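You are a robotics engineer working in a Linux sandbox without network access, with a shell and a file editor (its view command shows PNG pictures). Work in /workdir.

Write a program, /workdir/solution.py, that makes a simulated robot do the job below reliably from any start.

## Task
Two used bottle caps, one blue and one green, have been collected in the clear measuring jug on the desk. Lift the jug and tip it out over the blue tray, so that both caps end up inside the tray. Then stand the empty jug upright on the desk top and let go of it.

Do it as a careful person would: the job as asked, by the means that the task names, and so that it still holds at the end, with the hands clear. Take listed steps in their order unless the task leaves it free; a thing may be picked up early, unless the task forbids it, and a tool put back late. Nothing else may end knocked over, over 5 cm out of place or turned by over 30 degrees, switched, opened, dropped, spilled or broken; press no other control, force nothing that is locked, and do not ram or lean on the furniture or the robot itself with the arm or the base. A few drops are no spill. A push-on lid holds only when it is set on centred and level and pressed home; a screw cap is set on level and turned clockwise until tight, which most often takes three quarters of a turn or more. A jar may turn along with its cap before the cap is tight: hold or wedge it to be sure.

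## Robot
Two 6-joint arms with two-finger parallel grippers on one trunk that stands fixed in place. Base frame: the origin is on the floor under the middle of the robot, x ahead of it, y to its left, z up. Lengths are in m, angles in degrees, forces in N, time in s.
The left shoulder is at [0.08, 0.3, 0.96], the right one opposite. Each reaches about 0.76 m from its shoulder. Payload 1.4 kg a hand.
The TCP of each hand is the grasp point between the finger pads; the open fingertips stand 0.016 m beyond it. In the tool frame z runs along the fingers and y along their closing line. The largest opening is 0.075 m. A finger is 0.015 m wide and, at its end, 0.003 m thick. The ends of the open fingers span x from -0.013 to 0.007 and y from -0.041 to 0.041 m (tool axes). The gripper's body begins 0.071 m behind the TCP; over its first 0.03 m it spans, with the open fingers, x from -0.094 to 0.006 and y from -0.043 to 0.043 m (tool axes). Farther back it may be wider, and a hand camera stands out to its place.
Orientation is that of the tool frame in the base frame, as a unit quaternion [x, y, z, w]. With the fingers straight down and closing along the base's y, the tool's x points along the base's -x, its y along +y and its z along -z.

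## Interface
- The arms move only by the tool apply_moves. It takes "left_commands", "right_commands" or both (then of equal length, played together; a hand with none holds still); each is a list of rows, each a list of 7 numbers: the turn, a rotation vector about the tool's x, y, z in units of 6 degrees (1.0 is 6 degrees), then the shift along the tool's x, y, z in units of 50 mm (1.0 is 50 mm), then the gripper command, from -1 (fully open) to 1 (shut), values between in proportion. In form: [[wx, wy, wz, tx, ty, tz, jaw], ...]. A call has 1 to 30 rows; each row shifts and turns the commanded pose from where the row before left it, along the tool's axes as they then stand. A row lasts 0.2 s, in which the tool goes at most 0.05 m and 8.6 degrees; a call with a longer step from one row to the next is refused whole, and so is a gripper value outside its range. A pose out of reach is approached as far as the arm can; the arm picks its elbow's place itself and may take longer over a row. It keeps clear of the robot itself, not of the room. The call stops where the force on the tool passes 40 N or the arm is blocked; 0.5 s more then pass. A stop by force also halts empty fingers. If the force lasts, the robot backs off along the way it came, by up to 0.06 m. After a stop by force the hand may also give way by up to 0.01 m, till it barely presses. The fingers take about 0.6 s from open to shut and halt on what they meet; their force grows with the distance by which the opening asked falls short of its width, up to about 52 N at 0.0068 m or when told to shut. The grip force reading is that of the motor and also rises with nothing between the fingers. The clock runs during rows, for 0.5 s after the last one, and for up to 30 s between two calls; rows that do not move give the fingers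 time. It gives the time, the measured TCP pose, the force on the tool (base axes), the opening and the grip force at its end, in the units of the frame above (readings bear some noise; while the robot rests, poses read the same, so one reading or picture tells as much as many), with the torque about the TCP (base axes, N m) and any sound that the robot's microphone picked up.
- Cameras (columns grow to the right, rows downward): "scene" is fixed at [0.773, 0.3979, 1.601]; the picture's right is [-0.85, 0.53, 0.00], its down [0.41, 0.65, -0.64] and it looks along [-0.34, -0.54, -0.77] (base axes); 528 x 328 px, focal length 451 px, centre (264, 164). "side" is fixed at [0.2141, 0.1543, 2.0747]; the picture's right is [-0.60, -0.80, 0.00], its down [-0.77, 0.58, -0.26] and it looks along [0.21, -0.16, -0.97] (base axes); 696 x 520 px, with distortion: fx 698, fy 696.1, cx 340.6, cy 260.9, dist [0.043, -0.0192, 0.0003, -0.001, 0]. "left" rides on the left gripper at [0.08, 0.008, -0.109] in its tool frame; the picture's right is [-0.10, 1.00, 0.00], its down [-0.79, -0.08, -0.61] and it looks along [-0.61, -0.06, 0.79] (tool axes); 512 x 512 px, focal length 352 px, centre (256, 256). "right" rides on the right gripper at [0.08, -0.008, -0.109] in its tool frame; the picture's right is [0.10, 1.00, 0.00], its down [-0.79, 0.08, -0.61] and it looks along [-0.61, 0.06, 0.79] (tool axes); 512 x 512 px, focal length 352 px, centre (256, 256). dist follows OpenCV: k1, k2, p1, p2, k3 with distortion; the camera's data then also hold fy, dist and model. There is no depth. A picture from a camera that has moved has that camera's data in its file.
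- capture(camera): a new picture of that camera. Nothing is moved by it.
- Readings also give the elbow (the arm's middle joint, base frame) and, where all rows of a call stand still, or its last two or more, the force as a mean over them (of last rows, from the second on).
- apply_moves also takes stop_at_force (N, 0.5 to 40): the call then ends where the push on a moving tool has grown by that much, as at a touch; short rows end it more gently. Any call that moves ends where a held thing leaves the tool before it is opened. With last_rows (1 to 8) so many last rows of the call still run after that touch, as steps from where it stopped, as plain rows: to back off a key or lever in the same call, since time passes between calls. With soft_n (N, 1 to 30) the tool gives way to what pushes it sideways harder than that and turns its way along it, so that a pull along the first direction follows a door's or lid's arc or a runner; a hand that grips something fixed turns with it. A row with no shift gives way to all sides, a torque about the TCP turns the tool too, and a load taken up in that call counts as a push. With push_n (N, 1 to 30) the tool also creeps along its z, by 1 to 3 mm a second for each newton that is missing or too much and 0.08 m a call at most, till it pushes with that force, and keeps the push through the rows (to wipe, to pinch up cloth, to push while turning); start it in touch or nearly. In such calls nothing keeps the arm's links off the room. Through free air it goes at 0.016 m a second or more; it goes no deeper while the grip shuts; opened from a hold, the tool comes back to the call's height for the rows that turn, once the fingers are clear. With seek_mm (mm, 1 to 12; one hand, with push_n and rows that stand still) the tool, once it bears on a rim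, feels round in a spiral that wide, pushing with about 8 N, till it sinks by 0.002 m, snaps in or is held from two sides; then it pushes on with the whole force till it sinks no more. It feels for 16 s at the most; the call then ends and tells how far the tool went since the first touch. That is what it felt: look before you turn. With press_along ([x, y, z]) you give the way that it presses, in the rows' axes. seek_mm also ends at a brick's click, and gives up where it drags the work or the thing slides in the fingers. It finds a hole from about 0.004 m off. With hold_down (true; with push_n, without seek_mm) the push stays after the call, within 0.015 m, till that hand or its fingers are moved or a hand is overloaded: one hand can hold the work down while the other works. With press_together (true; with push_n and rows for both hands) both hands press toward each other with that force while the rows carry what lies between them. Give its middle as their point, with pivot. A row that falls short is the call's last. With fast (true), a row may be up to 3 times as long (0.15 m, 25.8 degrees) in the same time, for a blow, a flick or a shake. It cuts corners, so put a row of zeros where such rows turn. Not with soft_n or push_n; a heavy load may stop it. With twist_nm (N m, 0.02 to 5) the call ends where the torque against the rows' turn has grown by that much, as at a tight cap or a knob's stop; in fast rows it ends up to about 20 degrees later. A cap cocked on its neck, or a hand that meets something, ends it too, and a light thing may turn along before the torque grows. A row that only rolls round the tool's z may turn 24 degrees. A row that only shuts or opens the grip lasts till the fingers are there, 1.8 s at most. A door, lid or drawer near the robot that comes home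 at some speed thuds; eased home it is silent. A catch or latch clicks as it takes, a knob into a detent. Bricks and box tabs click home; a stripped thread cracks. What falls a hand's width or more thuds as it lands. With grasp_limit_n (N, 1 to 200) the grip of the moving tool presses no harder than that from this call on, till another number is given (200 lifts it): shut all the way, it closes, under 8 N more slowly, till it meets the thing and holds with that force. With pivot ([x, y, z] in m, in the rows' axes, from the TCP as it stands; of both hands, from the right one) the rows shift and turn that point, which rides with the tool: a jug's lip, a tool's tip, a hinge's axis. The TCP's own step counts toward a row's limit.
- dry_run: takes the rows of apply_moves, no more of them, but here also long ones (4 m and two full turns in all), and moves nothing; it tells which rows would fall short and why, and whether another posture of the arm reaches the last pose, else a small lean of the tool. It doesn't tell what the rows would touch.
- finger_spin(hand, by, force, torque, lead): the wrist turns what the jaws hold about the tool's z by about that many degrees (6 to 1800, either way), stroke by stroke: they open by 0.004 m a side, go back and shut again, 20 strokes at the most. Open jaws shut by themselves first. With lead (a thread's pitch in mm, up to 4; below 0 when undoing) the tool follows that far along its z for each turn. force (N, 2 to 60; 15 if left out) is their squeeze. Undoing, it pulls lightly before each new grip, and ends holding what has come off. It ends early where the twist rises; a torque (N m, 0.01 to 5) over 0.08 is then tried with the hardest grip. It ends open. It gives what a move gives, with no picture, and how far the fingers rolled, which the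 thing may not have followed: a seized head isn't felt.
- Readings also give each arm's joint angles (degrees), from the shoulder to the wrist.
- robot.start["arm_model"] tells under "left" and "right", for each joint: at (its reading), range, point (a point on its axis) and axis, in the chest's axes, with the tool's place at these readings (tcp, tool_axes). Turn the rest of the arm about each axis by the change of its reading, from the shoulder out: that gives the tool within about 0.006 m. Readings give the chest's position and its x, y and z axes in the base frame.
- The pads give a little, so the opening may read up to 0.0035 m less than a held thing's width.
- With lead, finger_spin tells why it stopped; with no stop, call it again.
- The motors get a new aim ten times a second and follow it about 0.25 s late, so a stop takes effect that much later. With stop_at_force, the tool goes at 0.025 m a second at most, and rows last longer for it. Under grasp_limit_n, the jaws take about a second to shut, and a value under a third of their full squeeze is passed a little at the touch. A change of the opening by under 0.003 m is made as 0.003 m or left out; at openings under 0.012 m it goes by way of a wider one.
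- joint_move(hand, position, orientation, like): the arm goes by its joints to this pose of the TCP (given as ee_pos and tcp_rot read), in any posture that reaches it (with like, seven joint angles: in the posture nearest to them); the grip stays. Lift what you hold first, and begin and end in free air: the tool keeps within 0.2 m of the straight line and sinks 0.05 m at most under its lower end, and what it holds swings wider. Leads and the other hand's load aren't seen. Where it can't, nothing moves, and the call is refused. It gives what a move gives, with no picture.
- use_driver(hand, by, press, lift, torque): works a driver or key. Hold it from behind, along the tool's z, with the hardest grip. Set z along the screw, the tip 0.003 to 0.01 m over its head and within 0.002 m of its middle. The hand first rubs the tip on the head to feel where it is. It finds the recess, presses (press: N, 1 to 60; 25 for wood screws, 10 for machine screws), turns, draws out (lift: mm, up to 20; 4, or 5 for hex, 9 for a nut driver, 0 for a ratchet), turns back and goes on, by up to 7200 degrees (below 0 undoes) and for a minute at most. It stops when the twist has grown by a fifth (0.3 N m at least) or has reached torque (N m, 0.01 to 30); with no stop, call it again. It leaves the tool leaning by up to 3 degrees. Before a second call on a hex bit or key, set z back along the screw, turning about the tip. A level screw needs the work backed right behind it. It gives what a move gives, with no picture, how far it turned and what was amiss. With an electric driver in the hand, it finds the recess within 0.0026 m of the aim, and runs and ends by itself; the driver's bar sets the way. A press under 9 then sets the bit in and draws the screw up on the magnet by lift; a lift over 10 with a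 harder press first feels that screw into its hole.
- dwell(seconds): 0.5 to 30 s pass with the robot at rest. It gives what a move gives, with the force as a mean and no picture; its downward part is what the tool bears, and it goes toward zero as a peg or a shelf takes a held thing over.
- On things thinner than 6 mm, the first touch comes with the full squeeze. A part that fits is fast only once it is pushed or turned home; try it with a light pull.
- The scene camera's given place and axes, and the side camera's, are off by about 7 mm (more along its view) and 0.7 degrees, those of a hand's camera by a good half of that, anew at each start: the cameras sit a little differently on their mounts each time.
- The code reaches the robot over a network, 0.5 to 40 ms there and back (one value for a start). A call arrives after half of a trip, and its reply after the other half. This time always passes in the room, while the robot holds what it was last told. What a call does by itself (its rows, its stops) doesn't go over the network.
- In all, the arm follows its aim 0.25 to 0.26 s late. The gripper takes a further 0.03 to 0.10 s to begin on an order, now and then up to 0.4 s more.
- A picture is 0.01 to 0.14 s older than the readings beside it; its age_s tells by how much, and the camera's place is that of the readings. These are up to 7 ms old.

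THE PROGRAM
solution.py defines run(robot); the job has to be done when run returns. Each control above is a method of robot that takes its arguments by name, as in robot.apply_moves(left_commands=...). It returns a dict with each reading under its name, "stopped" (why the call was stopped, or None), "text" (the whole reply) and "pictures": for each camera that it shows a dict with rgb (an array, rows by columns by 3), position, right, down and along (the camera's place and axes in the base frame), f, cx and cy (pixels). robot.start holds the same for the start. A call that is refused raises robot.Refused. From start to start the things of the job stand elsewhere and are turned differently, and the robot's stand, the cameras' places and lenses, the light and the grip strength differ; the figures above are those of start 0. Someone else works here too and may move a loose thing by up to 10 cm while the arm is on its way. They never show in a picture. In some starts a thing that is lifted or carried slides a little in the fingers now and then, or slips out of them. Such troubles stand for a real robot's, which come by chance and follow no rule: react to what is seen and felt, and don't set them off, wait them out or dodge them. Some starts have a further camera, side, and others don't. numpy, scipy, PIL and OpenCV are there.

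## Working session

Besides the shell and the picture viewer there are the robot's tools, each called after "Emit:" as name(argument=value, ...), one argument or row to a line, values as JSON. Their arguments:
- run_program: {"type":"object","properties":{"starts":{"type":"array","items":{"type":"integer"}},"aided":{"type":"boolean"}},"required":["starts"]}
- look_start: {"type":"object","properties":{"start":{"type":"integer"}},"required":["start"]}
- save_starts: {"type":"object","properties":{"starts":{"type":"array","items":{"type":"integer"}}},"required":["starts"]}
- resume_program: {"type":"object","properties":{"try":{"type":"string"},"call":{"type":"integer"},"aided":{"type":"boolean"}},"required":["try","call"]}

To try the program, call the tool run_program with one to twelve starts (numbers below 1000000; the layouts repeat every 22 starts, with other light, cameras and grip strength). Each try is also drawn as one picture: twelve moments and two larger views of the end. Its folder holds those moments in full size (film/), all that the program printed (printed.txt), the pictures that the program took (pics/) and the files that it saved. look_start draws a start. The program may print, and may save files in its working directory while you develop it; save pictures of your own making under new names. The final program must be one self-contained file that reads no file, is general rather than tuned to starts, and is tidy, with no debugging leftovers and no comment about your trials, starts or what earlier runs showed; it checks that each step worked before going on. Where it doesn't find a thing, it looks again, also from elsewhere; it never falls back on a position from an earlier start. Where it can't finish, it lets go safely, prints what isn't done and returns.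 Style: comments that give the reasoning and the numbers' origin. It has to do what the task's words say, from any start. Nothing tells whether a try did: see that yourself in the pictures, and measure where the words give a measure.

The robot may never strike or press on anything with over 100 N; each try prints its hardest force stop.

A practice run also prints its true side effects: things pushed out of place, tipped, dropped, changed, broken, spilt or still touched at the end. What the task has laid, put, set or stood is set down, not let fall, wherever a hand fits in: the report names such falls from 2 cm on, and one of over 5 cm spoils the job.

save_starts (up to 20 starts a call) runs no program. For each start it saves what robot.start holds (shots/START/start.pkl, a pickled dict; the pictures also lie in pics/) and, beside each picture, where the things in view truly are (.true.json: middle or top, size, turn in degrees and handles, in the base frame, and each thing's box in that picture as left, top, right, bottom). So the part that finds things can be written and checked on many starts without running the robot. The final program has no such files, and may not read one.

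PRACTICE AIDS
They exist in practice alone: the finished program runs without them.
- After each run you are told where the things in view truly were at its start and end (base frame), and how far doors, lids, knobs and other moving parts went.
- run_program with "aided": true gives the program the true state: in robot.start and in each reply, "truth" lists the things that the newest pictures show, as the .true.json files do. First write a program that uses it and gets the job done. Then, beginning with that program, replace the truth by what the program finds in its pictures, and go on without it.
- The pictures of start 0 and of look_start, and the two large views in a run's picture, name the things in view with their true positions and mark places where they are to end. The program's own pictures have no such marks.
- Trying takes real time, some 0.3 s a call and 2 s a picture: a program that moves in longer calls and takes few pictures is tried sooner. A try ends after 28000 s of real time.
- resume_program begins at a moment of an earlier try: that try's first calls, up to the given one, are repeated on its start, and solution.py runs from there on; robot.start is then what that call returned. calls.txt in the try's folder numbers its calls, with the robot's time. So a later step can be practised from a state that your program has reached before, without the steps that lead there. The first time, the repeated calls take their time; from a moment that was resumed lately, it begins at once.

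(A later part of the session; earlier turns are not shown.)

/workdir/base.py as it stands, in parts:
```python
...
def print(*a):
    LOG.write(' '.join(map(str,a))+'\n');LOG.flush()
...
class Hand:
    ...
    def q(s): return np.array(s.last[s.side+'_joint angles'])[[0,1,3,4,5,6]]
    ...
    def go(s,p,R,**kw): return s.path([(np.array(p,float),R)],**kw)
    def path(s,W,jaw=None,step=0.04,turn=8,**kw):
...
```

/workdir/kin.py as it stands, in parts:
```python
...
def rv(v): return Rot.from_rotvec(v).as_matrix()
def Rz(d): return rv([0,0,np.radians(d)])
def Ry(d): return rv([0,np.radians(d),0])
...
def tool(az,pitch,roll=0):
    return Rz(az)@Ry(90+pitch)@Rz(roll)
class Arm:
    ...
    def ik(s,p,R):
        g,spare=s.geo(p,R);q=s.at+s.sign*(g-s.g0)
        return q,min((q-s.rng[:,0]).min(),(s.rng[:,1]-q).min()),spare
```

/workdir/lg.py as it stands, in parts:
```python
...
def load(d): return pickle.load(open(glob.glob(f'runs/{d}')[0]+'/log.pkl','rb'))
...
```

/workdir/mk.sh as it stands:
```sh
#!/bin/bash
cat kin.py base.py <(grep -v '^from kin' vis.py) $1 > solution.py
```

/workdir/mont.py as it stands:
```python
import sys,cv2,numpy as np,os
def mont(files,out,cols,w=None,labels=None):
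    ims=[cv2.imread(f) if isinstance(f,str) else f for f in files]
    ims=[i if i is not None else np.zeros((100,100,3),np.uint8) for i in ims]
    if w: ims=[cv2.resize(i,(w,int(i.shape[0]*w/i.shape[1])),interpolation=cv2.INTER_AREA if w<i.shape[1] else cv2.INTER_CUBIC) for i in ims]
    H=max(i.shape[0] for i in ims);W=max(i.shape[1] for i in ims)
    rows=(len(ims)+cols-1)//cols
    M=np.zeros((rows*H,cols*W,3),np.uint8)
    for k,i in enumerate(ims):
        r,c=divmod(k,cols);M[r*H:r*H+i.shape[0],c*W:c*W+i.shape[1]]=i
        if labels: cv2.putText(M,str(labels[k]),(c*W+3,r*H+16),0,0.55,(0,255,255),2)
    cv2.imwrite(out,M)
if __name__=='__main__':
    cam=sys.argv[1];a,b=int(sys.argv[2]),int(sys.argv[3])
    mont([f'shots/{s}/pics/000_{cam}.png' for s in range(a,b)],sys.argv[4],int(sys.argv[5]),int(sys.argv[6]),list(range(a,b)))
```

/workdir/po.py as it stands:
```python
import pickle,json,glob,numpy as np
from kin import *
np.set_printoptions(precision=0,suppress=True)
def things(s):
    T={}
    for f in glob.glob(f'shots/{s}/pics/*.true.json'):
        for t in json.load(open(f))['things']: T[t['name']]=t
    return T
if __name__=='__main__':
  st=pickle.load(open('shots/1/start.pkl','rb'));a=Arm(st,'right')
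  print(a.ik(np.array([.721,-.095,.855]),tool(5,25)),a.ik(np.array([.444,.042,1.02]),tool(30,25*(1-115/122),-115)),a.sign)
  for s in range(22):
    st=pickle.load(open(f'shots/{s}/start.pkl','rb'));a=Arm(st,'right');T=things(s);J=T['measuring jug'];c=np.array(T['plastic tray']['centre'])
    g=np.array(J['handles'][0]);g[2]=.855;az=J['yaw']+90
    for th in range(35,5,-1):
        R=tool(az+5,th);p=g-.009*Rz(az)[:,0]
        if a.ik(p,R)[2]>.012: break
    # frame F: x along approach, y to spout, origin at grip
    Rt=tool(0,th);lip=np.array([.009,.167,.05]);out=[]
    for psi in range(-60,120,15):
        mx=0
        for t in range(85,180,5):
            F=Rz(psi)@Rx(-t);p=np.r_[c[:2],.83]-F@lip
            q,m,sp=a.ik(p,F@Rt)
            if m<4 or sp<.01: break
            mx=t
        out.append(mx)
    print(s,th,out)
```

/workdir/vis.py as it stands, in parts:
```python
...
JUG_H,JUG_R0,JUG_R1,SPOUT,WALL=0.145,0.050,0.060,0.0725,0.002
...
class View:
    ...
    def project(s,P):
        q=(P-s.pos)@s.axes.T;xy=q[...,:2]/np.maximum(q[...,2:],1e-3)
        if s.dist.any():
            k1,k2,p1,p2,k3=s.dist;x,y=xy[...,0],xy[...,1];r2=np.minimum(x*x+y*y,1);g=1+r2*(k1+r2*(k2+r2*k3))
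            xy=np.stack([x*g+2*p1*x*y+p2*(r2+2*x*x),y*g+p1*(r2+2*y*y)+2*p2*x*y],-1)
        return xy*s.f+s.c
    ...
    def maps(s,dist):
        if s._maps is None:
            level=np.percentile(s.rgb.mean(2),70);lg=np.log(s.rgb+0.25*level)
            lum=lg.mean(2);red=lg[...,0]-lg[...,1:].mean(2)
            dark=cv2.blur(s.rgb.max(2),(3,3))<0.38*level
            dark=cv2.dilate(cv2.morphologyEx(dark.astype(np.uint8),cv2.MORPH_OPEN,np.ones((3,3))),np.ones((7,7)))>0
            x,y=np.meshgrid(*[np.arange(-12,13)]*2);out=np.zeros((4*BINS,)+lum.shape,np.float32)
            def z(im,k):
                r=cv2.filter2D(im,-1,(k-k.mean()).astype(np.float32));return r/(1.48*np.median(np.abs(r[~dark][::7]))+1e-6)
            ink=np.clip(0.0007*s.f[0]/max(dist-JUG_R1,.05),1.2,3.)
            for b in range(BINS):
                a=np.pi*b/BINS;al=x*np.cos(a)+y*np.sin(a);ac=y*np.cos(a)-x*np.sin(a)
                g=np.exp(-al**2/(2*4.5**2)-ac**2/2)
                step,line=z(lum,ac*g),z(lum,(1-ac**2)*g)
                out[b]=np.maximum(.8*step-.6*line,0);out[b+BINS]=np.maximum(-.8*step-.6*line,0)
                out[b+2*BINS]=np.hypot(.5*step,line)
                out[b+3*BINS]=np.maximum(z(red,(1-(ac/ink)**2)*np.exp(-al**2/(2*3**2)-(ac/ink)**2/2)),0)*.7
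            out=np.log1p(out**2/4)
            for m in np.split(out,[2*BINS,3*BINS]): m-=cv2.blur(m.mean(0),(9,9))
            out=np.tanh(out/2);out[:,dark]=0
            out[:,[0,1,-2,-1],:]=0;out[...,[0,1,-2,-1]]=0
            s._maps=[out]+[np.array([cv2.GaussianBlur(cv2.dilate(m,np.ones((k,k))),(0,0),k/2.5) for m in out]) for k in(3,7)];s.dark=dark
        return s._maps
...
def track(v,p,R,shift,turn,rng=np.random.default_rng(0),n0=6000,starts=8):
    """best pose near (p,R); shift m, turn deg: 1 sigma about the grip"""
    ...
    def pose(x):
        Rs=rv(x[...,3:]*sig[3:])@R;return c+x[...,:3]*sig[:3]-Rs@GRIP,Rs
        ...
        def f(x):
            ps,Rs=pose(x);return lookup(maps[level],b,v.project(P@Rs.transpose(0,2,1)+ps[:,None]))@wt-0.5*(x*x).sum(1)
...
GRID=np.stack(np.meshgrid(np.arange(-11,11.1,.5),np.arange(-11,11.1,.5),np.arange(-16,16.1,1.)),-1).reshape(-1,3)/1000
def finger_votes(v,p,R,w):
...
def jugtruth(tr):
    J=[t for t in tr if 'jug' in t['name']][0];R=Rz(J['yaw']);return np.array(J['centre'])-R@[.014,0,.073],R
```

View /workdir/v/a.png

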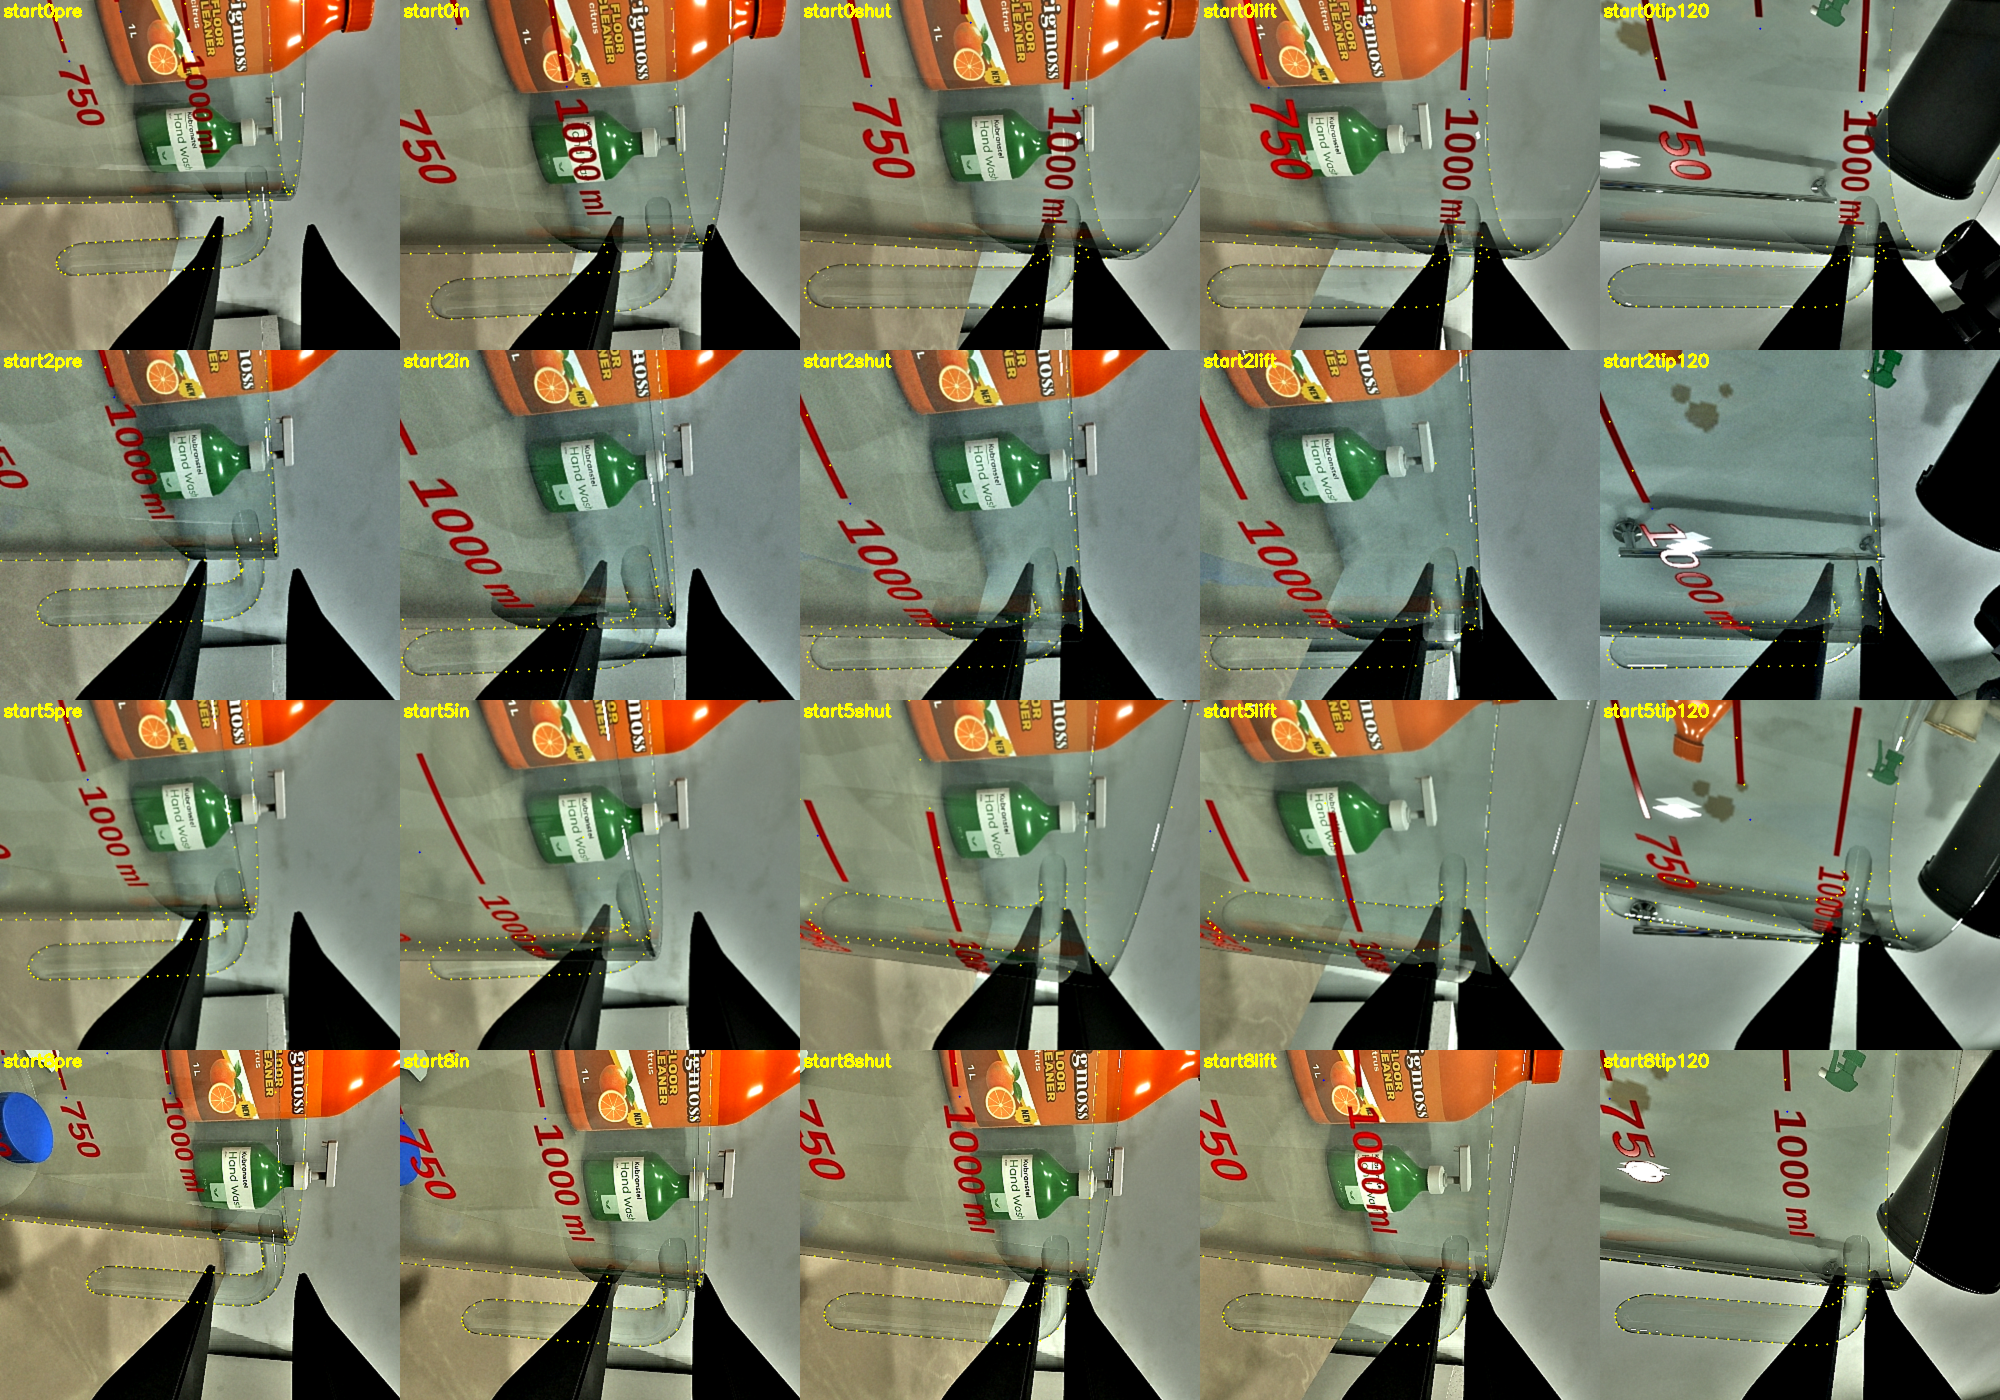

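```bash
cd /workdir && python - <<'E'
s=open('vis.py').read()
s=s.replace("""dark=cv2.blur(s.rgb.max(2),(3,3))<0.38*level""","""dark=(cv2.blur(s.rgb.max(2),(3,3))<0.38*level)&(cv2.blur(red,(3,3))<np.median(red)+.2)""")
s=s.replace("ink=np.clip(0.0007*s.f[0]/max(dist-JUG_R1,.05),1.2,3.)","ink=np.clip(0.0008*s.f[0]/max(dist-JUG_R1-.01,.05),1.2,4.5)")
open('vis.py','w').write(s)
E
cat > t7.py <<'E'
import json,pickle,time
np.set_printoptions(precision=1,suppress=True,linewidth=200)
ROLL=100
def run(robot):
    h=Hand(robot,'right');a=h.arm;off=np.zeros(3);h.rep=lambda:0
    def cap():
        r=robot.capture(camera='right');h.last['truth']=r['truth'];v=View(r['pictures']['right']);v.pos=v.pos+off@v.axes;return v
    def at(p,R,x,y,z,pitch=0,yaw=0): return p+R@np.array([x,y,z])/1000,R@Rz(90)@tool(yaw,pitch,ROLL)
    def rel(p,R):
        hp,hR=h.pose();Q=R.T@hR;return np.r_[R.T@(hp-p)*1000,np.degrees([np.arctan2(-Q[0,2],Q[1,2]),-np.arcsin(Q[2,2]),np.arctan2(Q[2,1],-Q[2,0])])]
    def bar():
        p,R=jugtruth(h.last['truth']);return p+R@[.095,0,.1]
    p,R=jugtruth(h.last['truth']);L=at(p,R,53,-130,171,20,14)
    h.path([(h.pose()[0]+[0,0,.08],h.pose()[1]),(L[0]+[0,0,.05],L[1]),L]);h.go(*L);v=cap()
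    off=GRID[finger_votes(v,*h.pose(),.075).argmax()];v.pos=v.pos+off@v.axes
    sc,_,p,R,_=track(v,p,R,.009,2.5);h.jaw=-.1
    for x,z,yaw in ((76,134,0),(80,134,0),(72,134,0),(84,134,0),(69,134,0),(76,142,0),(76,134,-10),(80,134,-10),(76,134,10),(66,134,0)):
        for k in range(2):
            P=at(p,R,x,-36,z,0,yaw);h.go(*P,step=.02);h.go(*P);sc,_,p,R,_=track(cap(),p,R,.004,1.5)
        b0=bar();r0=rel(p,R);out=[]
        for y in range(-24,19,4):
            h.go(*at(p,R,x,y,z,0,yaw));cap() if 0 else 0
            if 'truth' not in h.last: cap()
            d=np.linalg.norm(bar()-b0)*1000;out.append((round(rel(p,R)[1]),round(d)))
            if d>2.5: break
        r1=rel(p,R);print((x,z,yaw),'pre',r0,'end',r1,out[-4:],(bar()-b0)*1000)
        h.go(*at(p,R,x,-36,z,0,yaw),step=.015)
E
./mk.sh t7.py; grep -n "truth" runs/010_start0/trace.txt | head -2
```

```text
(no output)
```

Emit:
run_program(
  starts=[0],
  aided=true,
)

```text
start 0: the program ran to its end; ended at 113 s after 120 calls; force stops 0; side effects: none; picture: runs/011_start0/film.png
truly, at the start (base frame, m): measuring jug middle [0.721, -0.014, 0.833], turned -90.0 degrees; plastic tray middle [0.452, -0.026, 0.782], turned -7.0 degrees; used bottle cap middle [0.74, -0.02, 0.77], turned -90.0 degrees; used bottle cap middle [0.7, 0.02, 0.771], turned -90.0 degrees; plaster flake middle [0.659, 0.038, 0.761], turned -90.0 degrees; desk bin pedal middle [0.749, 0.52, 0.789], turned to -0.0 degrees (shut 0.0, open 10.0)
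truly, at the end (base frame, m): measuring jug middle [0.72, -0.027, 0.833], turned -117.0 degrees; plastic tray middle [0.452, -0.026, 0.782], turned -7.0 degrees; used bottle cap middle [0.735, -0.041, 0.77], turned -117.0 degrees; used bottle cap middle [0.717, 0.013, 0.771], turned -117.0 degrees; plaster flake middle [0.659, 0.038, 0.761], turned -90.0 degrees; plaster flake middle [0.787, 0.013, 0.761], turned 141.0 degrees; plaster flake middle [0.845, 0.047, 0.761], turned -142.0 degrees; cleaner bottle middle [0.99, -0.02, 0.884], turned -90.0 degrees; hand soap bottle pump middle [1.0, -0.125, 0.918], slid to -0.0 (shut 0.0, open 0.013); hand soap bottle middle [1.0, -0.135, 0.828], turned -90.0 degrees; lid middle [0.99, -0.02, 0.999], turned -90.0 degrees; desk bin pedal middle [0.749, 0.52, 0.789], turned to -0.0 degrees (shut 0.0, open 10.0); green spray bottle trigger middle [0.959, 0.27, 0.911], turned to -0.0 degrees (shut 0.0, open 20.0)
truly, parts that move: desk bin pedal turns from 0 (shut) to 10 (open) degrees: -0 at the start, -0 to -0 on the way, -0 at the end; hand soap bottle pump slides from 0 (shut) to 13 (open) mm: -0 at the start, -0 to -0 on the way, -0 at the end; green spray bottle trigger turns from 0 (shut) to 20 (open) degrees: -0 at the start, -0 to -0 on the way, -0 at the end
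```

```bash
cd /workdir && cat runs/011_start0/trace.txt
```

```text
(76, 134, 0) pre [ 77.7 -37.5 127.1  -0.4   0.3  99.5] end [ 75.8  -1.2 134.7  -0.1  -0.2 100.1] [(-12, 0), (-8, 0), (-4, 2), (-1, 3)] [ 2.4 -2.   0. ]
(80, 134, 0) pre [ 79.3 -36.9 132.5   0.6  -0.1  99.7] end [ 78.7  -0.9 135.2   0.1  -0.2 100.1] [(-11, 0), (-8, 0), (-4, 0), (-1, 3)] [ 2.4 -1.2  0. ]
(72, 134, 0) pre [ 71.  -35.8 135.2   0.1  -0.2 100.1] end [ 68.  -24.8 150.9  -0.1  -1.4 101. ] [(-25, 3)] [1. 3. 0.]
(84, 134, 0) pre [ 85.6 -35.1 137.9  -0.3  -0.3 100.5] end [ 83.3  -4.4 135.1   0.2  -0.  100. ] [(-16, 0), (-12, 1), (-8, 2), (-4, 6)] [ 6.2 -1.7  0. ]
(69, 134, 0) pre [ 68.6 -34.5 141.9  -0.1  -0.4 100.6] end [ 68.6 -12.3 133.    0.1   0.1 100. ] [(-25, 1), (-20, 1), (-15, 2), (-12, 3)] [2.4 1.7 0. ]
(76, 142, 0) pre [ 76.4 -36.3 141.6  -0.1   0.5  99.6] end [ 76.4 -23.7 156.8   0.2  -1.2 100.7] [(-24, 3)] [ 2.4 -1.3  0. ]
(76, 134, -10) pre [ 73.8 -37.8 130.5  -9.9   0.1  99.9] end [ 75.5   8.5 133.4 -10.    0.   99.7] [(-4, 0), (-1, 0), (4, 2), (9, 5)] [ 3.8 -2.5  0. ]
(80, 134, -10) pre [ 80.  -37.7 135.4  -9.9  -0.1 100. ] end [ 79.6   3.3 134.5  -9.8   0.1  99.9] [(-9, 0), (-4, 0), (0, 0), (3, 3)] [ 2.3 -1.4  0. ]
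(76, 134, 10) pre [ 76.3 -28.8 135.2  11.4   0.6 100.1] end [ 75.4 -23.8 145.   10.3  -0.6 100.7] [(-24, 3)] [ 2.5 -2.4  0. ]
(66, 134, 0) pre [ 68.7 -22.9 134.    7.6   0.1  99.6] end [ 64.3 -16.9 133.4  -0.2   0.2 100.1] [(-21, 0), (-21, 1), (-17, 4)] [4.3 1.3 0. ]
```

```bash
cd /workdir
cat > t8.py <<'E'
import json,pickle,time
def run(robot):
    h=Hand(robot,'right');a=h.arm;cp,cR=h.pose();log=[];rng=np.random.default_rng(0)
    def go(p,R,step=.03,still=0):
        nonlocal cp,cR
        rows=h.rows(cp,cR,p,R,-1,step)+[[0]*6+[-1]]*still;h.last=robot.apply_moves(right_commands=rows);cp,cR=p,R
        log.append((a.ik(cp,cR)[0],a.ik(*h.pose())[0],h.q(),cp,h.pose()[0],h.last['t'],h.last['stopped']))
    go(cp+[0,0,.15],cR);c=np.array([.66,-.17,.95]);R0=tool(0,0,100)
    go(c+[0,0,.08],R0);go(c,R0)
    for i in range(70):
        s=[.003,.01,.02][i%3];p=cp+rng.normal(size=3)*s;p=np.clip(p,c-.04,c+.04)
        go(p,rv(rng.normal(size=3)*.03)@R0 if i%5==0 else cR)
        if i%10==9: go(cp,cR,still=5)
    pickle.dump(log,open('log.pkl','wb'))
E
./mk.sh t8.py
```

```text
(no output)
```

Emit:
run_program(
  starts=[0,5,13],
  aided=true,
)

```text
start 0: the program ran to its end; ended at 69 s after 80 calls; force stops 0; side effects: none; picture: runs/012_start0/film.png
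truly, at the start (base frame, m): measuring jug middle [0.721, -0.014, 0.833], turned -90.0 degrees; plastic tray middle [0.452, -0.026, 0.782], turned -7.0 degrees; used bottle cap middle [0.74, -0.02, 0.77], turned -90.0 degrees; used bottle cap middle [0.7, 0.02, 0.771], turned -90.0 degrees; plaster flake middle [0.659, 0.038, 0.761], turned -90.0 degrees; desk bin pedal middle [0.749, 0.52, 0.789], turned to -0.0 degrees (shut 0.0, open 10.0)
truly, at the end (base frame, m): measuring jug middle [0.721, -0.014, 0.833], turned -90.0 degrees; plastic tray middle [0.452, -0.026, 0.782], turned -7.0 degrees; used bottle cap middle [0.74, -0.02, 0.77], turned -90.0 degrees; used bottle cap middle [0.7, 0.02, 0.771], turned -90.0 degrees; plaster flake middle [0.659, 0.038, 0.761], turned -90.0 degrees; plaster flake middle [0.787, 0.013, 0.761], turned 141.0 degrees; plaster flake middle [0.845, 0.047, 0.761], turned -142.0 degrees; hand soap bottle pump middle [1.0, -0.125, 0.918], slid to -0.0 (shut 0.0, open 0.013); cleaner bottle middle [0.99, -0.02, 0.884], turned -90.0 degrees; hand soap bottle middle [1.0, -0.135, 0.828], turned -90.0 degrees; lid middle [0.99, -0.02, 0.999], turned -90.0 degrees; desk bin pedal middle [0.749, 0.52, 0.789], turned to -0.0 degrees (shut 0.0, open 10.0)
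truly, parts that move: desk bin pedal turns from 0 (shut) to 10 (open) degrees: -0 at the start, -0 to -0 on the way, -0 at the end; hand soap bottle pump slides from 0 (shut) to 13 (open) mm: -0 at the start, -0 to -0 on the way, -0 at the end

start 5: the program ran to its end; ended at 72 s after 80 calls; force stops 0; side effects: none; picture: runs/012_start5/film.png
truly, at the start (base frame, m): measuring jug middle [0.771, -0.014, 0.833], turned -90.0 degrees; plastic tray middle [0.512, -0.054, 0.782], turned -121.0 degrees; used bottle cap middle [0.79, -0.02, 0.77], turned -90.0 degrees; used bottle cap middle [0.75, 0.02, 0.771], turned -90.0 degrees; grey desk top [0.83, 0.45, 0.76], turned -90.0 degrees; plaster flake middle [0.709, 0.038, 0.761], turned -90.0 degrees
truly, at the end (base frame, m): measuring jug middle [0.771, -0.014, 0.833], turned -90.0 degrees; plastic tray middle [0.512, -0.054, 0.782], turned -121.0 degrees; used bottle cap middle [0.79, -0.02, 0.77], turned -90.0 degrees; used bottle cap middle [0.75, 0.02, 0.771], turned -90.0 degrees; grey desk top [0.83, 0.45, 0.76], turned -90.0 degrees; plaster flake middle [0.748, -0.012, 0.76], turned -13.0 degrees; plaster flake middle [0.709, 0.038, 0.761], turned -90.0 degrees; plaster flake middle [0.782, 0.053, 0.761], turned 64.0 degrees; plaster flake middle [0.837, 0.013, 0.761], turned 141.0 degrees; hand soap bottle pump middle [1.05, -0.125, 0.918], slid to -0.0 (shut 0.0, open 0.013); hand soap bottle middle [1.05, -0.135, 0.828], turned -90.0 degrees; cleaner bottle middle [1.04, -0.02, 0.884], turned -90.0 degrees; lid middle [1.04, -0.02, 0.999], turned -90.0 degrees
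truly, parts that move: hand soap bottle pump slides from 0 (shut) to 13 (open) mm: -0 at the start, -0 to -0 on the way, -0 at the end

start 13: the program ran to its end; ended at 70 s after 80 calls; force stops 0; side effects: none; picture: runs/012_start13/film.png
truly, at the start (base frame, m): measuring jug middle [0.671, -0.014, 0.833], turned -90.0 degrees; plastic tray middle [0.453, 0.001, 0.782], turned -84.0 degrees; used bottle cap middle [0.69, -0.02, 0.77], turned -90.0 degrees; used bottle cap middle [0.65, 0.02, 0.771], turned -90.0 degrees; grey desk top [0.73, 0.45, 0.76], turned -90.0 degrees; plaster flake middle [0.609, 0.038, 0.761], turned -90.0 degrees; desk bin pedal middle [0.699, 0.52, 0.789], turned to -0.0 degrees (shut 0.0, open 10.0); plaster flake middle [0.682, 0.053, 0.761], turned 64.0 degrees; plaster flake middle [0.648, -0.012, 0.76], turned -13.0 degrees; pedal bin middle [0.765, 0.52, 0.916], turned -90.0 degrees
truly, at the end (base frame, m): measuring jug middle [0.671, -0.014, 0.833], turned -90.0 degrees; plastic tray middle [0.453, 0.001, 0.782], turned -84.0 degrees; used bottle cap middle [0.69, -0.02, 0.77], turned -90.0 degrees; used bottle cap middle [0.65, 0.02, 0.771], turned -90.0 degrees; grey desk top [0.73, 0.45, 0.76], turned -90.0 degrees; plaster flake middle [0.648, -0.012, 0.76], turned -13.0 degrees; plaster flake middle [0.737, 0.013, 0.761], turned 141.0 degrees; plaster flake middle [0.609, 0.038, 0.761], turned -90.0 degrees; plaster flake middle [0.682, 0.053, 0.761], turned 64.0 degrees; plaster flake middle [0.795, 0.047, 0.761], turned -142.0 degrees; hand soap bottle pump middle [0.95, -0.125, 0.918], slid to -0.0 (shut 0.0, open 0.013); hand soap bottle middle [0.95, -0.135, 0.828], turned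 -90.0 degrees; cleaner bottle middle [0.94, -0.02, 0.884], turned -90.0 degrees; lid middle [0.94, -0.02, 0.999], turned -90.0 degrees; desk bin pedal middle [0.699, 0.52, 0.789], turned to -0.0 degrees (shut 0.0, open 10.0); pedal bin middle [0.765, 0.52, 0.916], turned -90.0 degrees
truly, parts that move: desk bin pedal turns from 0 (shut) to 10 (open) degrees: -0 at the start, -0 to -0 on the way, -0 at the end; hand soap bottle pump slides from 0 (shut) to 13 (open) mm: -0 at the start, -0 to -0 on the way, -0 at the end
```

```bash
cd /workdir && python - <<'E'
import pickle,numpy as np
np.set_printoptions(precision=2,suppress=True,linewidth=200)
for s in(0,5,13):
    L=pickle.load(open(f'runs/012_start{s}/log.pkl','rb'));C=np.array([l[0] for l in L]);Q=np.array([l[1] for l in L]);J=np.array([l[2] for l in L])
    print('ik-read',(Q-J)[3:].mean(0),(Q-J)[3:].std(0))
    e=(C-Q)[3:];dq=np.diff(Q,axis=0)[2:]
    for j in range(6):
        u=dq[:,j]>.15;d=dq[:,j]<-.15;print(s,j,'up',np.percentile(e[u,j],[10,50,90]),u.sum(),'down',np.percentile(e[d,j],[10,50,90]),d.sum())
    if s==0:
        for i in range(3,30): print(np.diff(C,axis=0)[i-1],np.diff(Q,axis=0)[i-1],(C-Q)[i],((L[i][4]-L[i][3])*1000).round())
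E
```

```text
ik-read [ 0.03  0.07 -0.06 -0.01  0.03 -0.  ] [0.03 0.05 0.04 0.08 0.07 0.05]
0 0 up [-0.19  0.04  0.22] 34 down [-0.51 -0.36 -0.08] 23
0 1 up [-4.15 -3.48 -3.12] 28 down [-5.66 -5.21 -4.82] 23
0 2 up [-0.13  0.23  1.04] 27 down [-1.25 -0.23  0.31] 27
0 3 up [4.2  4.99 5.52] 30 down [3.09 3.94 4.63] 33
0 4 up [0.02 0.27 0.51] 29 down [-0.67 -0.36 -0.05] 22
0 5 up [0.28 0.48 0.55] 8 down [-0.24 -0.07  0.37] 8
[-0.3   0.44 -0.21 -1.17 -0.92  0.01] [-0.17  0.33 -0.3  -1.06 -0.49 -0.13] [-0.13 -3.48 -0.22  3.35 -0.06  0.42] [ -3.   1. -24.]
[ 0.85  3.18 -4.64  1.46  0.85 -0.01] [ 0.52  2.82 -4.54  0.7   0.32  0.2 ] [ 0.2  -3.12 -0.32  4.1   0.48  0.21] [ -3.  -1. -18.]
[-0.93 -3.73  8.27 -4.54 -0.93  0.02] [-0.4  -1.56  7.67 -4.34 -0.21 -0.01] [-0.33 -5.29  0.27  3.9  -0.25  0.23] [ -3.   2. -35.]
[ 0.09 -0.17  1.93 -1.76  0.09 -0.  ] [-0.03 -0.34  2.18 -2.02 -0.08  0.03] [-0.2  -5.12  0.03  4.16 -0.08  0.2 ] [ -4.   1. -33.]
[-0.54 -0.37  2.26 -1.88 -0.54  0.01] [-0.68 -0.15  1.94 -1.9  -0.55 -0.02] [-0.07 -5.35  0.34  4.18 -0.07  0.23] [ -3.  -0. -33.]
[ 2.6   2.43 -3.74  1.06  2.64  2.07] [ 2.42  0.49 -3.23  0.43  2.47  1.74] [ 0.12 -3.41 -0.17  4.81  0.1   0.56] [ -4.  -2. -15.]
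[-0.05  0.73 -0.86  0.13 -0.05  0.  ] [-0.01  1.05 -0.83  0.18 -0.11 -0.09] [ 0.08 -3.72 -0.2   4.76  0.17  0.65] [ -4.  -1. -19.]
[-0.32 -1.58  2.97 -1.39 -0.32  0.01] [-0.11 -0.13  1.94 -0.57 -0.06 -0.02] [-0.13 -5.17  0.82  3.94 -0.1   0.67] [ -2.   1. -30.]
[-0.09 -1.15  4.41 -3.26 -0.09  0.  ] [-0.15 -0.6   4.4  -3.09 -0.11  0.04] [-0.07 -5.73  0.84  3.77 -0.09  0.63] [ -2.   0. -35.]
[ 0.04 -0.03 -0.44  0.47  0.04 -0.  ] [ 0.05 -0.3   0.    0.    0.02 -0.01] [-0.09 -5.45  0.4   4.23 -0.07  0.64] [ -4.  -0. -33.]
[0. 0. 0. 0. 0. 0.] [ 0.   -0.02  0.01  0.01  0.    0.  ] [-0.09 -5.43  0.39  4.22 -0.07  0.64] [ -4.  -0. -33.]
[-0.97 -0.76  0.43 -0.73 -2.94  0.07] [-0.72 -1.03  0.18 -0.16 -2.57  0.4 ] [-0.33 -5.16  0.64  3.64 -0.44  0.31] [ -2.   2. -31.]
[ 1.3   2.45 -8.32  5.85  1.3  -0.05] [ 0.89  0.96 -7.98  4.76  0.65 -0.  ] [ 0.08 -3.66  0.31  4.74  0.2   0.26] [ -2.  -1. -15.]
[ 0.59 -1.04  0.12  0.91  0.59 -0.02] [ 0.63 -0.17  0.08  0.9   0.55  0.02] [ 0.04 -4.53  0.34  4.76  0.24  0.22] [ -2.  -0. -24.]
[ 1.08  2.13 -6.19  4.05  1.08 -0.04] [ 1.2   0.64 -5.65  4.1   1.23  0.02] [-0.09 -3.05 -0.2   4.7   0.09  0.15] [ -3.   0. -14.]
[ 0.8  -5.41  7.23 -1.83  0.8  -0.03] [ 0.91 -3.13  6.65 -0.81  0.87  0.14] [-0.2  -5.33  0.38  3.68  0.01 -0.03] [ -1.   2. -36.]
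[ 1.75 -0.97  0.99  0.13  5.46 -1.46] [ 1.66 -1.16  1.09 -0.47  5.2  -1.44] [-0.1  -5.14  0.28  4.28  0.27 -0.06] [ -1.   2. -32.]
[-1.34 -4.03  2.14  1.91 -1.34  0.05] [-0.9  -4.41  2.48  0.69 -0.73 -0.05] [-0.55 -4.76 -0.06  5.51 -0.34  0.05] [ -2.   4. -24.]
[ 1.25 -0.16  2.22 -2.07  1.25 -0.05] [ 0.49  0.    1.96 -0.93  0.57 -0.01] [ 0.22 -4.92  0.2   4.37  0.34  0.01] [  1.  -1. -29.]
[ 0.33  0.46 -1.64  1.18  0.33 -0.01] [ 0.42 -0.02 -0.79  0.48  0.17  0.07] [ 0.12 -4.45 -0.65  5.06  0.5  -0.07] [ -3.  -1. -27.]
[ 0.34 -1.66  1.65  0.    0.34 -0.01] [ 0.45 -0.87  0.97 -0.11  0.45 -0.02] [ 0.01 -5.24  0.03  5.17  0.39 -0.07] [ -0.   1. -29.]
[0. 0. 0. 0. 0. 0.] [ 0.03 -0.14  0.04  0.29  0.07 -0.01] [-0.03 -5.1  -0.01  4.88  0.32 -0.06] [ -0.   1. -29.]
[-3.56  1.09 -4.49  4.41 -6.34 -3.06] [-3.2  -0.1  -3.25  4.15 -5.59 -2.88] [-0.39 -3.91 -1.25  5.14 -0.43 -0.24] [ -4.   2. -26.]
[ 0.77  0.25 -0.48  0.23  0.77 -0.02] [ 0.3   0.09 -0.48  0.04  0.32  0.02] [ 0.08 -3.75 -1.25  5.34  0.02 -0.27] [ -4.  -2. -24.]
[-0.27  0.79  2.19 -2.98 -0.27  0.01] [-0.09  0.23  0.95 -2.07 -0.2  -0.04] [-0.11 -3.19 -0.01  4.43 -0.05 -0.23] [ -1.   1. -13.]
[ 2.18 -3.27  2.7   0.56  2.18 -0.04] [ 2.3  -1.41  3.22  0.06  2.07 -0.03] [-0.23 -5.05 -0.52  4.92  0.06 -0.25] [ -2.   2. -32.]
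[-0.45  0.44 -0.87  0.43 -0.45  0.01] [-0.26  0.18 -0.19 -0.16 -0.07  0.02] [-0.43 -4.79 -1.2   5.51 -0.32 -0.25] [ -5.   2. -32.]
ik-read [-0.02  0.01  0.03 -0.04 -0.02 -0.01] [0.03 0.05 0.05 0.1  0.07 0.06]
5 0 up [0.08 0.2  0.3 ] 32 down [-0.31 -0.18 -0.08] 25
5 1 up [-3.96 -3.56 -3.14] 26 down [-5.65 -5.37 -5.01] 22
5 2 up [0.25 0.81 1.52] 26 down [-0.63  0.26  0.66] 26
5 3 up [3.56 4.14 5.04] 26 down [2.72 3.48 4.01] 29
5 4 up [0.15 0.32 0.65] 27 down [-0.46 -0.24  0.09] 22
5 5 up [-0.01  0.37  0.58] 7 down [-0.29 -0.16 -0.09] 6
ik-read [-0.01 -0.03 -0.02  0.05 -0.02  0.01] [0.04 0.06 0.05 0.09 0.07 0.06]
13 0 up [0.08 0.21 0.33] 33 down [-0.34 -0.25 -0.11] 20
13 1 up [-4.02 -3.58 -3.01] 28 down [-5.67 -5.28 -4.7 ] 24
13 2 up [0.21 0.86 1.49] 26 down [-0.59  0.28  0.75] 25
13 3 up [3.53 4.25 4.83] 26 down [2.44 3.01 3.76] 26
13 4 up [0.14 0.45 0.65] 32 down [-0.41 -0.17  0.19] 20
13 5 up [0.34 0.52 0.62] 8 down [-0.27 -0.16 -0.05] 8
```

```bash
cd /workdir && cat >> kin.py <<'E'
    def fk(s,q):
        az,up,bend,w,yaw,roll=s.g0+s.sign*(q-s.at);phi=up+bend+w;a=np.radians([up,up+bend,phi])
        R=Rz(az)@Ry(phi)@Rz(yaw)@Ry(90)@Rz(roll)
        return s.base+Rz(az)@[s.off+np.cos(a)@s.L,0,-np.sin(a)@s.L]+R@s.w,R
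E
cat > bl.py <<'E'
import pickle,numpy as np
from kin import *
np.set_printoptions(precision=2,suppress=True,linewidth=200)
for s in(0,5,13):
    a=Arm(pickle.load(open(f'shots/{s}/start.pkl','rb')),'right')
    L=pickle.load(open(f'runs/012_start{s}/log.pkl','rb'));print(L[0][3]-L[0][4],L[0][6],np.abs(a.fk(L[5][0])[0]-L[5][3]).max(),np.abs(a.ik(*a.fk(L[5][0]))[0]-L[5][0]).max())
    off=np.mean([l[4]-l[3] for l in L[3:]],0);print(off*1000)
    C=np.array([a.ik(l[3]+off,a.fk(l[0])[1])[0] for l in L]);Q=np.array([l[1] for l in L])
    e=(C-Q)[3:];dq=np.diff(Q,axis=0)[2:]
    for j in range(6):
        u=dq[:,j]>.15;d=dq[:,j]<-.15;print(s,j,'up',np.percentile(e[u,j],[10,50,90]),u.sum(),'down',np.percentile(e[d,j],[10,50,90]),d.sum())
    if s==5:
        for j in(1,2,3):
            o=np.argsort(dq[:,j]);print(j,dq[o,j][::3]);print(' ',e[o,j][::3])
E
python bl.py
```

```text
[ 0.   -0.    0.03] None 1.1102230246251565e-16 2.842170943040401e-14
[ -2.07   0.82 -24.36]
0 0 up [0.   0.21 0.39] 34 down [-0.34 -0.2   0.09] 23
0 1 up [0.18 0.69 0.92] 28 down [-1.31 -0.92 -0.7 ] 23
0 2 up [-0.02  0.42  0.79] 27 down [-0.71 -0.37 -0.05] 27
0 3 up [0.51 0.85 0.99] 30 down [-0.7  -0.16  0.38] 33
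0 4 up [0.19 0.42 0.7 ] 29 down [-0.51 -0.17  0.11] 22
0 5 up [0.27 0.48 0.55] 8 down [-0.25 -0.08  0.37] 8
[-0.    0.    0.02] None 1.1102230246251565e-16 2.842170943040401e-14
[ -0.29   0.06 -24.49]
5 0 up [0.09 0.22 0.32] 32 down [-0.3  -0.17 -0.06] 25
5 1 up [0.72 0.83 1.05] 26 down [-1.23 -0.93 -0.68] 22
5 2 up [0.21 0.41 0.57] 26 down [-0.57 -0.46 -0.34] 26
5 3 up [0.18 0.45 0.71] 26 down [-0.62 -0.46 -0.09] 29
5 4 up [0.17 0.34 0.67] 27 down [-0.44 -0.22  0.11] 22
5 5 up [-0.01  0.37  0.58] 7 down [-0.29 -0.16 -0.09] 6
1 [-4.26 -2.09 -1.25 -1.19 -0.8  -0.51 -0.32 -0.15 -0.1  -0.06 -0.06 -0.04 -0.01  0.03  0.06  0.09  0.11  0.16  0.39  0.53  0.87  0.89  1.02  2.2   2.89  3.41]
  [-0.9  -1.35 -0.93 -0.86 -0.65 -0.97 -0.85 -0.7  -0.53 -0.64  0.35 -1.09 -0.69 -0.97  0.17  0.29  0.86  0.97  0.82  0.78  0.92  0.78  0.7   1.15  0.96  0.9 ]
2 [-7.39 -5.56 -3.8  -3.36 -1.26 -0.96 -0.71 -0.54 -0.31 -0.13 -0.07 -0.06 -0.02  0.01  0.01  0.02  0.03  0.22  0.56  0.95  1.21  1.96  2.18  2.63  4.25  6.66]
  [-0.37 -0.38 -0.55 -0.35 -0.49 -0.44 -0.46 -0.47 -0.45 -0.5   0.37  0.18 -0.3  -0.22  0.12  0.16  0.31  0.4   0.62  0.34  0.32  0.45  0.27  0.45  0.41  0.35]
3 [-17.61  -3.69  -3.05  -2.2   -1.86  -1.21  -0.97  -0.72  -0.36  -0.23  -0.1   -0.05  -0.02  -0.     0.03   0.04   0.11   0.16   0.32   0.46   1.02   1.98   2.2    3.01   3.59   4.53]
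  [-0.17 -0.69 -0.46 -0.11 -0.51 -0.62 -0.38 -0.53 -0.36 -0.51  0.4   0.06  0.07  0.47  0.63 -0.26  0.17 -0.38  0.39  0.71  0.34  0.27  0.43  0.71  0.31  0.45]
[-0.   -0.    0.02] None 1.1102230246251565e-16 2.842170943040401e-14
[ -0.05   0.43 -24.73]
13 0 up [0.14 0.26 0.39] 33 down [-0.28 -0.19 -0.05] 20
13 1 up [0.63 0.94 1.25] 28 down [-1.14 -0.8  -0.27] 24
13 2 up [0.13 0.29 0.51] 26 down [-0.68 -0.43 -0.28] 25
13 3 up [0.   0.37 0.67] 26 down [-1.11 -0.72 -0.22] 26
13 4 up [0.2  0.51 0.71] 32 down [-0.35 -0.12  0.24] 20
13 5 up [0.34 0.51 0.62] 8 down [-0.27 -0.16 -0.06] 8
```

```bash
cd /workdir
python - <<'E'
import pickle
from vis import *
from mont import mont
from po import things
ims=[];lab=[]
for s in(0,3,6,8,13,20,25,31,36):
    st=pickle.load(open(f'shots/{s}/start.pkl','rb'));T=things(s);c=(np.array(T['measuring jug']['centre'])+T['plastic tray']['centre'])/2
    for cam in('scene','side'):
        v=View(st['pictures'][cam]);u,w=v.project(c).astype(int);im=cv2.copyMakeBorder(v.rgb[...,::-1].astype(np.uint8),200,200,200,200,0)
        ims.append(im[w+80:w+320,u+50:u+350]);lab.append(f'{s} {cam}')
        if cam=='scene': print(s,v.pos,v.f,v.size,end=' | ')
        else: print(v.pos,v.f)
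mont(ims,'v/a.png',4,500,lab)
E
```

```text
0 [1. 0. 2.] [451. 451.] [528 328] | [0. 0. 2.] [698. 696.]
3 [1. 0. 2.] [451. 451.] [528 328] | [ 0. -0.  2.] [698. 696.]
6 [1. 1. 2.] [451. 451.] [528 328] | [ 1. -0.  2.] [504. 502.]
8 [ 0. -1.  2.] [451. 451.] [528 328] | [-0. -0.  2.] [698. 696.]
13 [ 1. -0.  2.] [383. 383.] [528 328] | [1. 0. 2.] [698. 696.]
20 [1. 1. 1.] [451. 451.] [528 328] | [1. 0. 2.] [555. 553.]
25 [1. 0. 2.] [451. 451.] [528 328] | [ 1. -0.  2.] [583. 582.]
31 [ 1. -0.  2.] [410. 410.] [528 328] | [0. 0. 2.] [698. 696.]
36 [1. 0. 1.] [426. 426.] [528 328] | [ 0. -0.  2.] [698. 696.]
```

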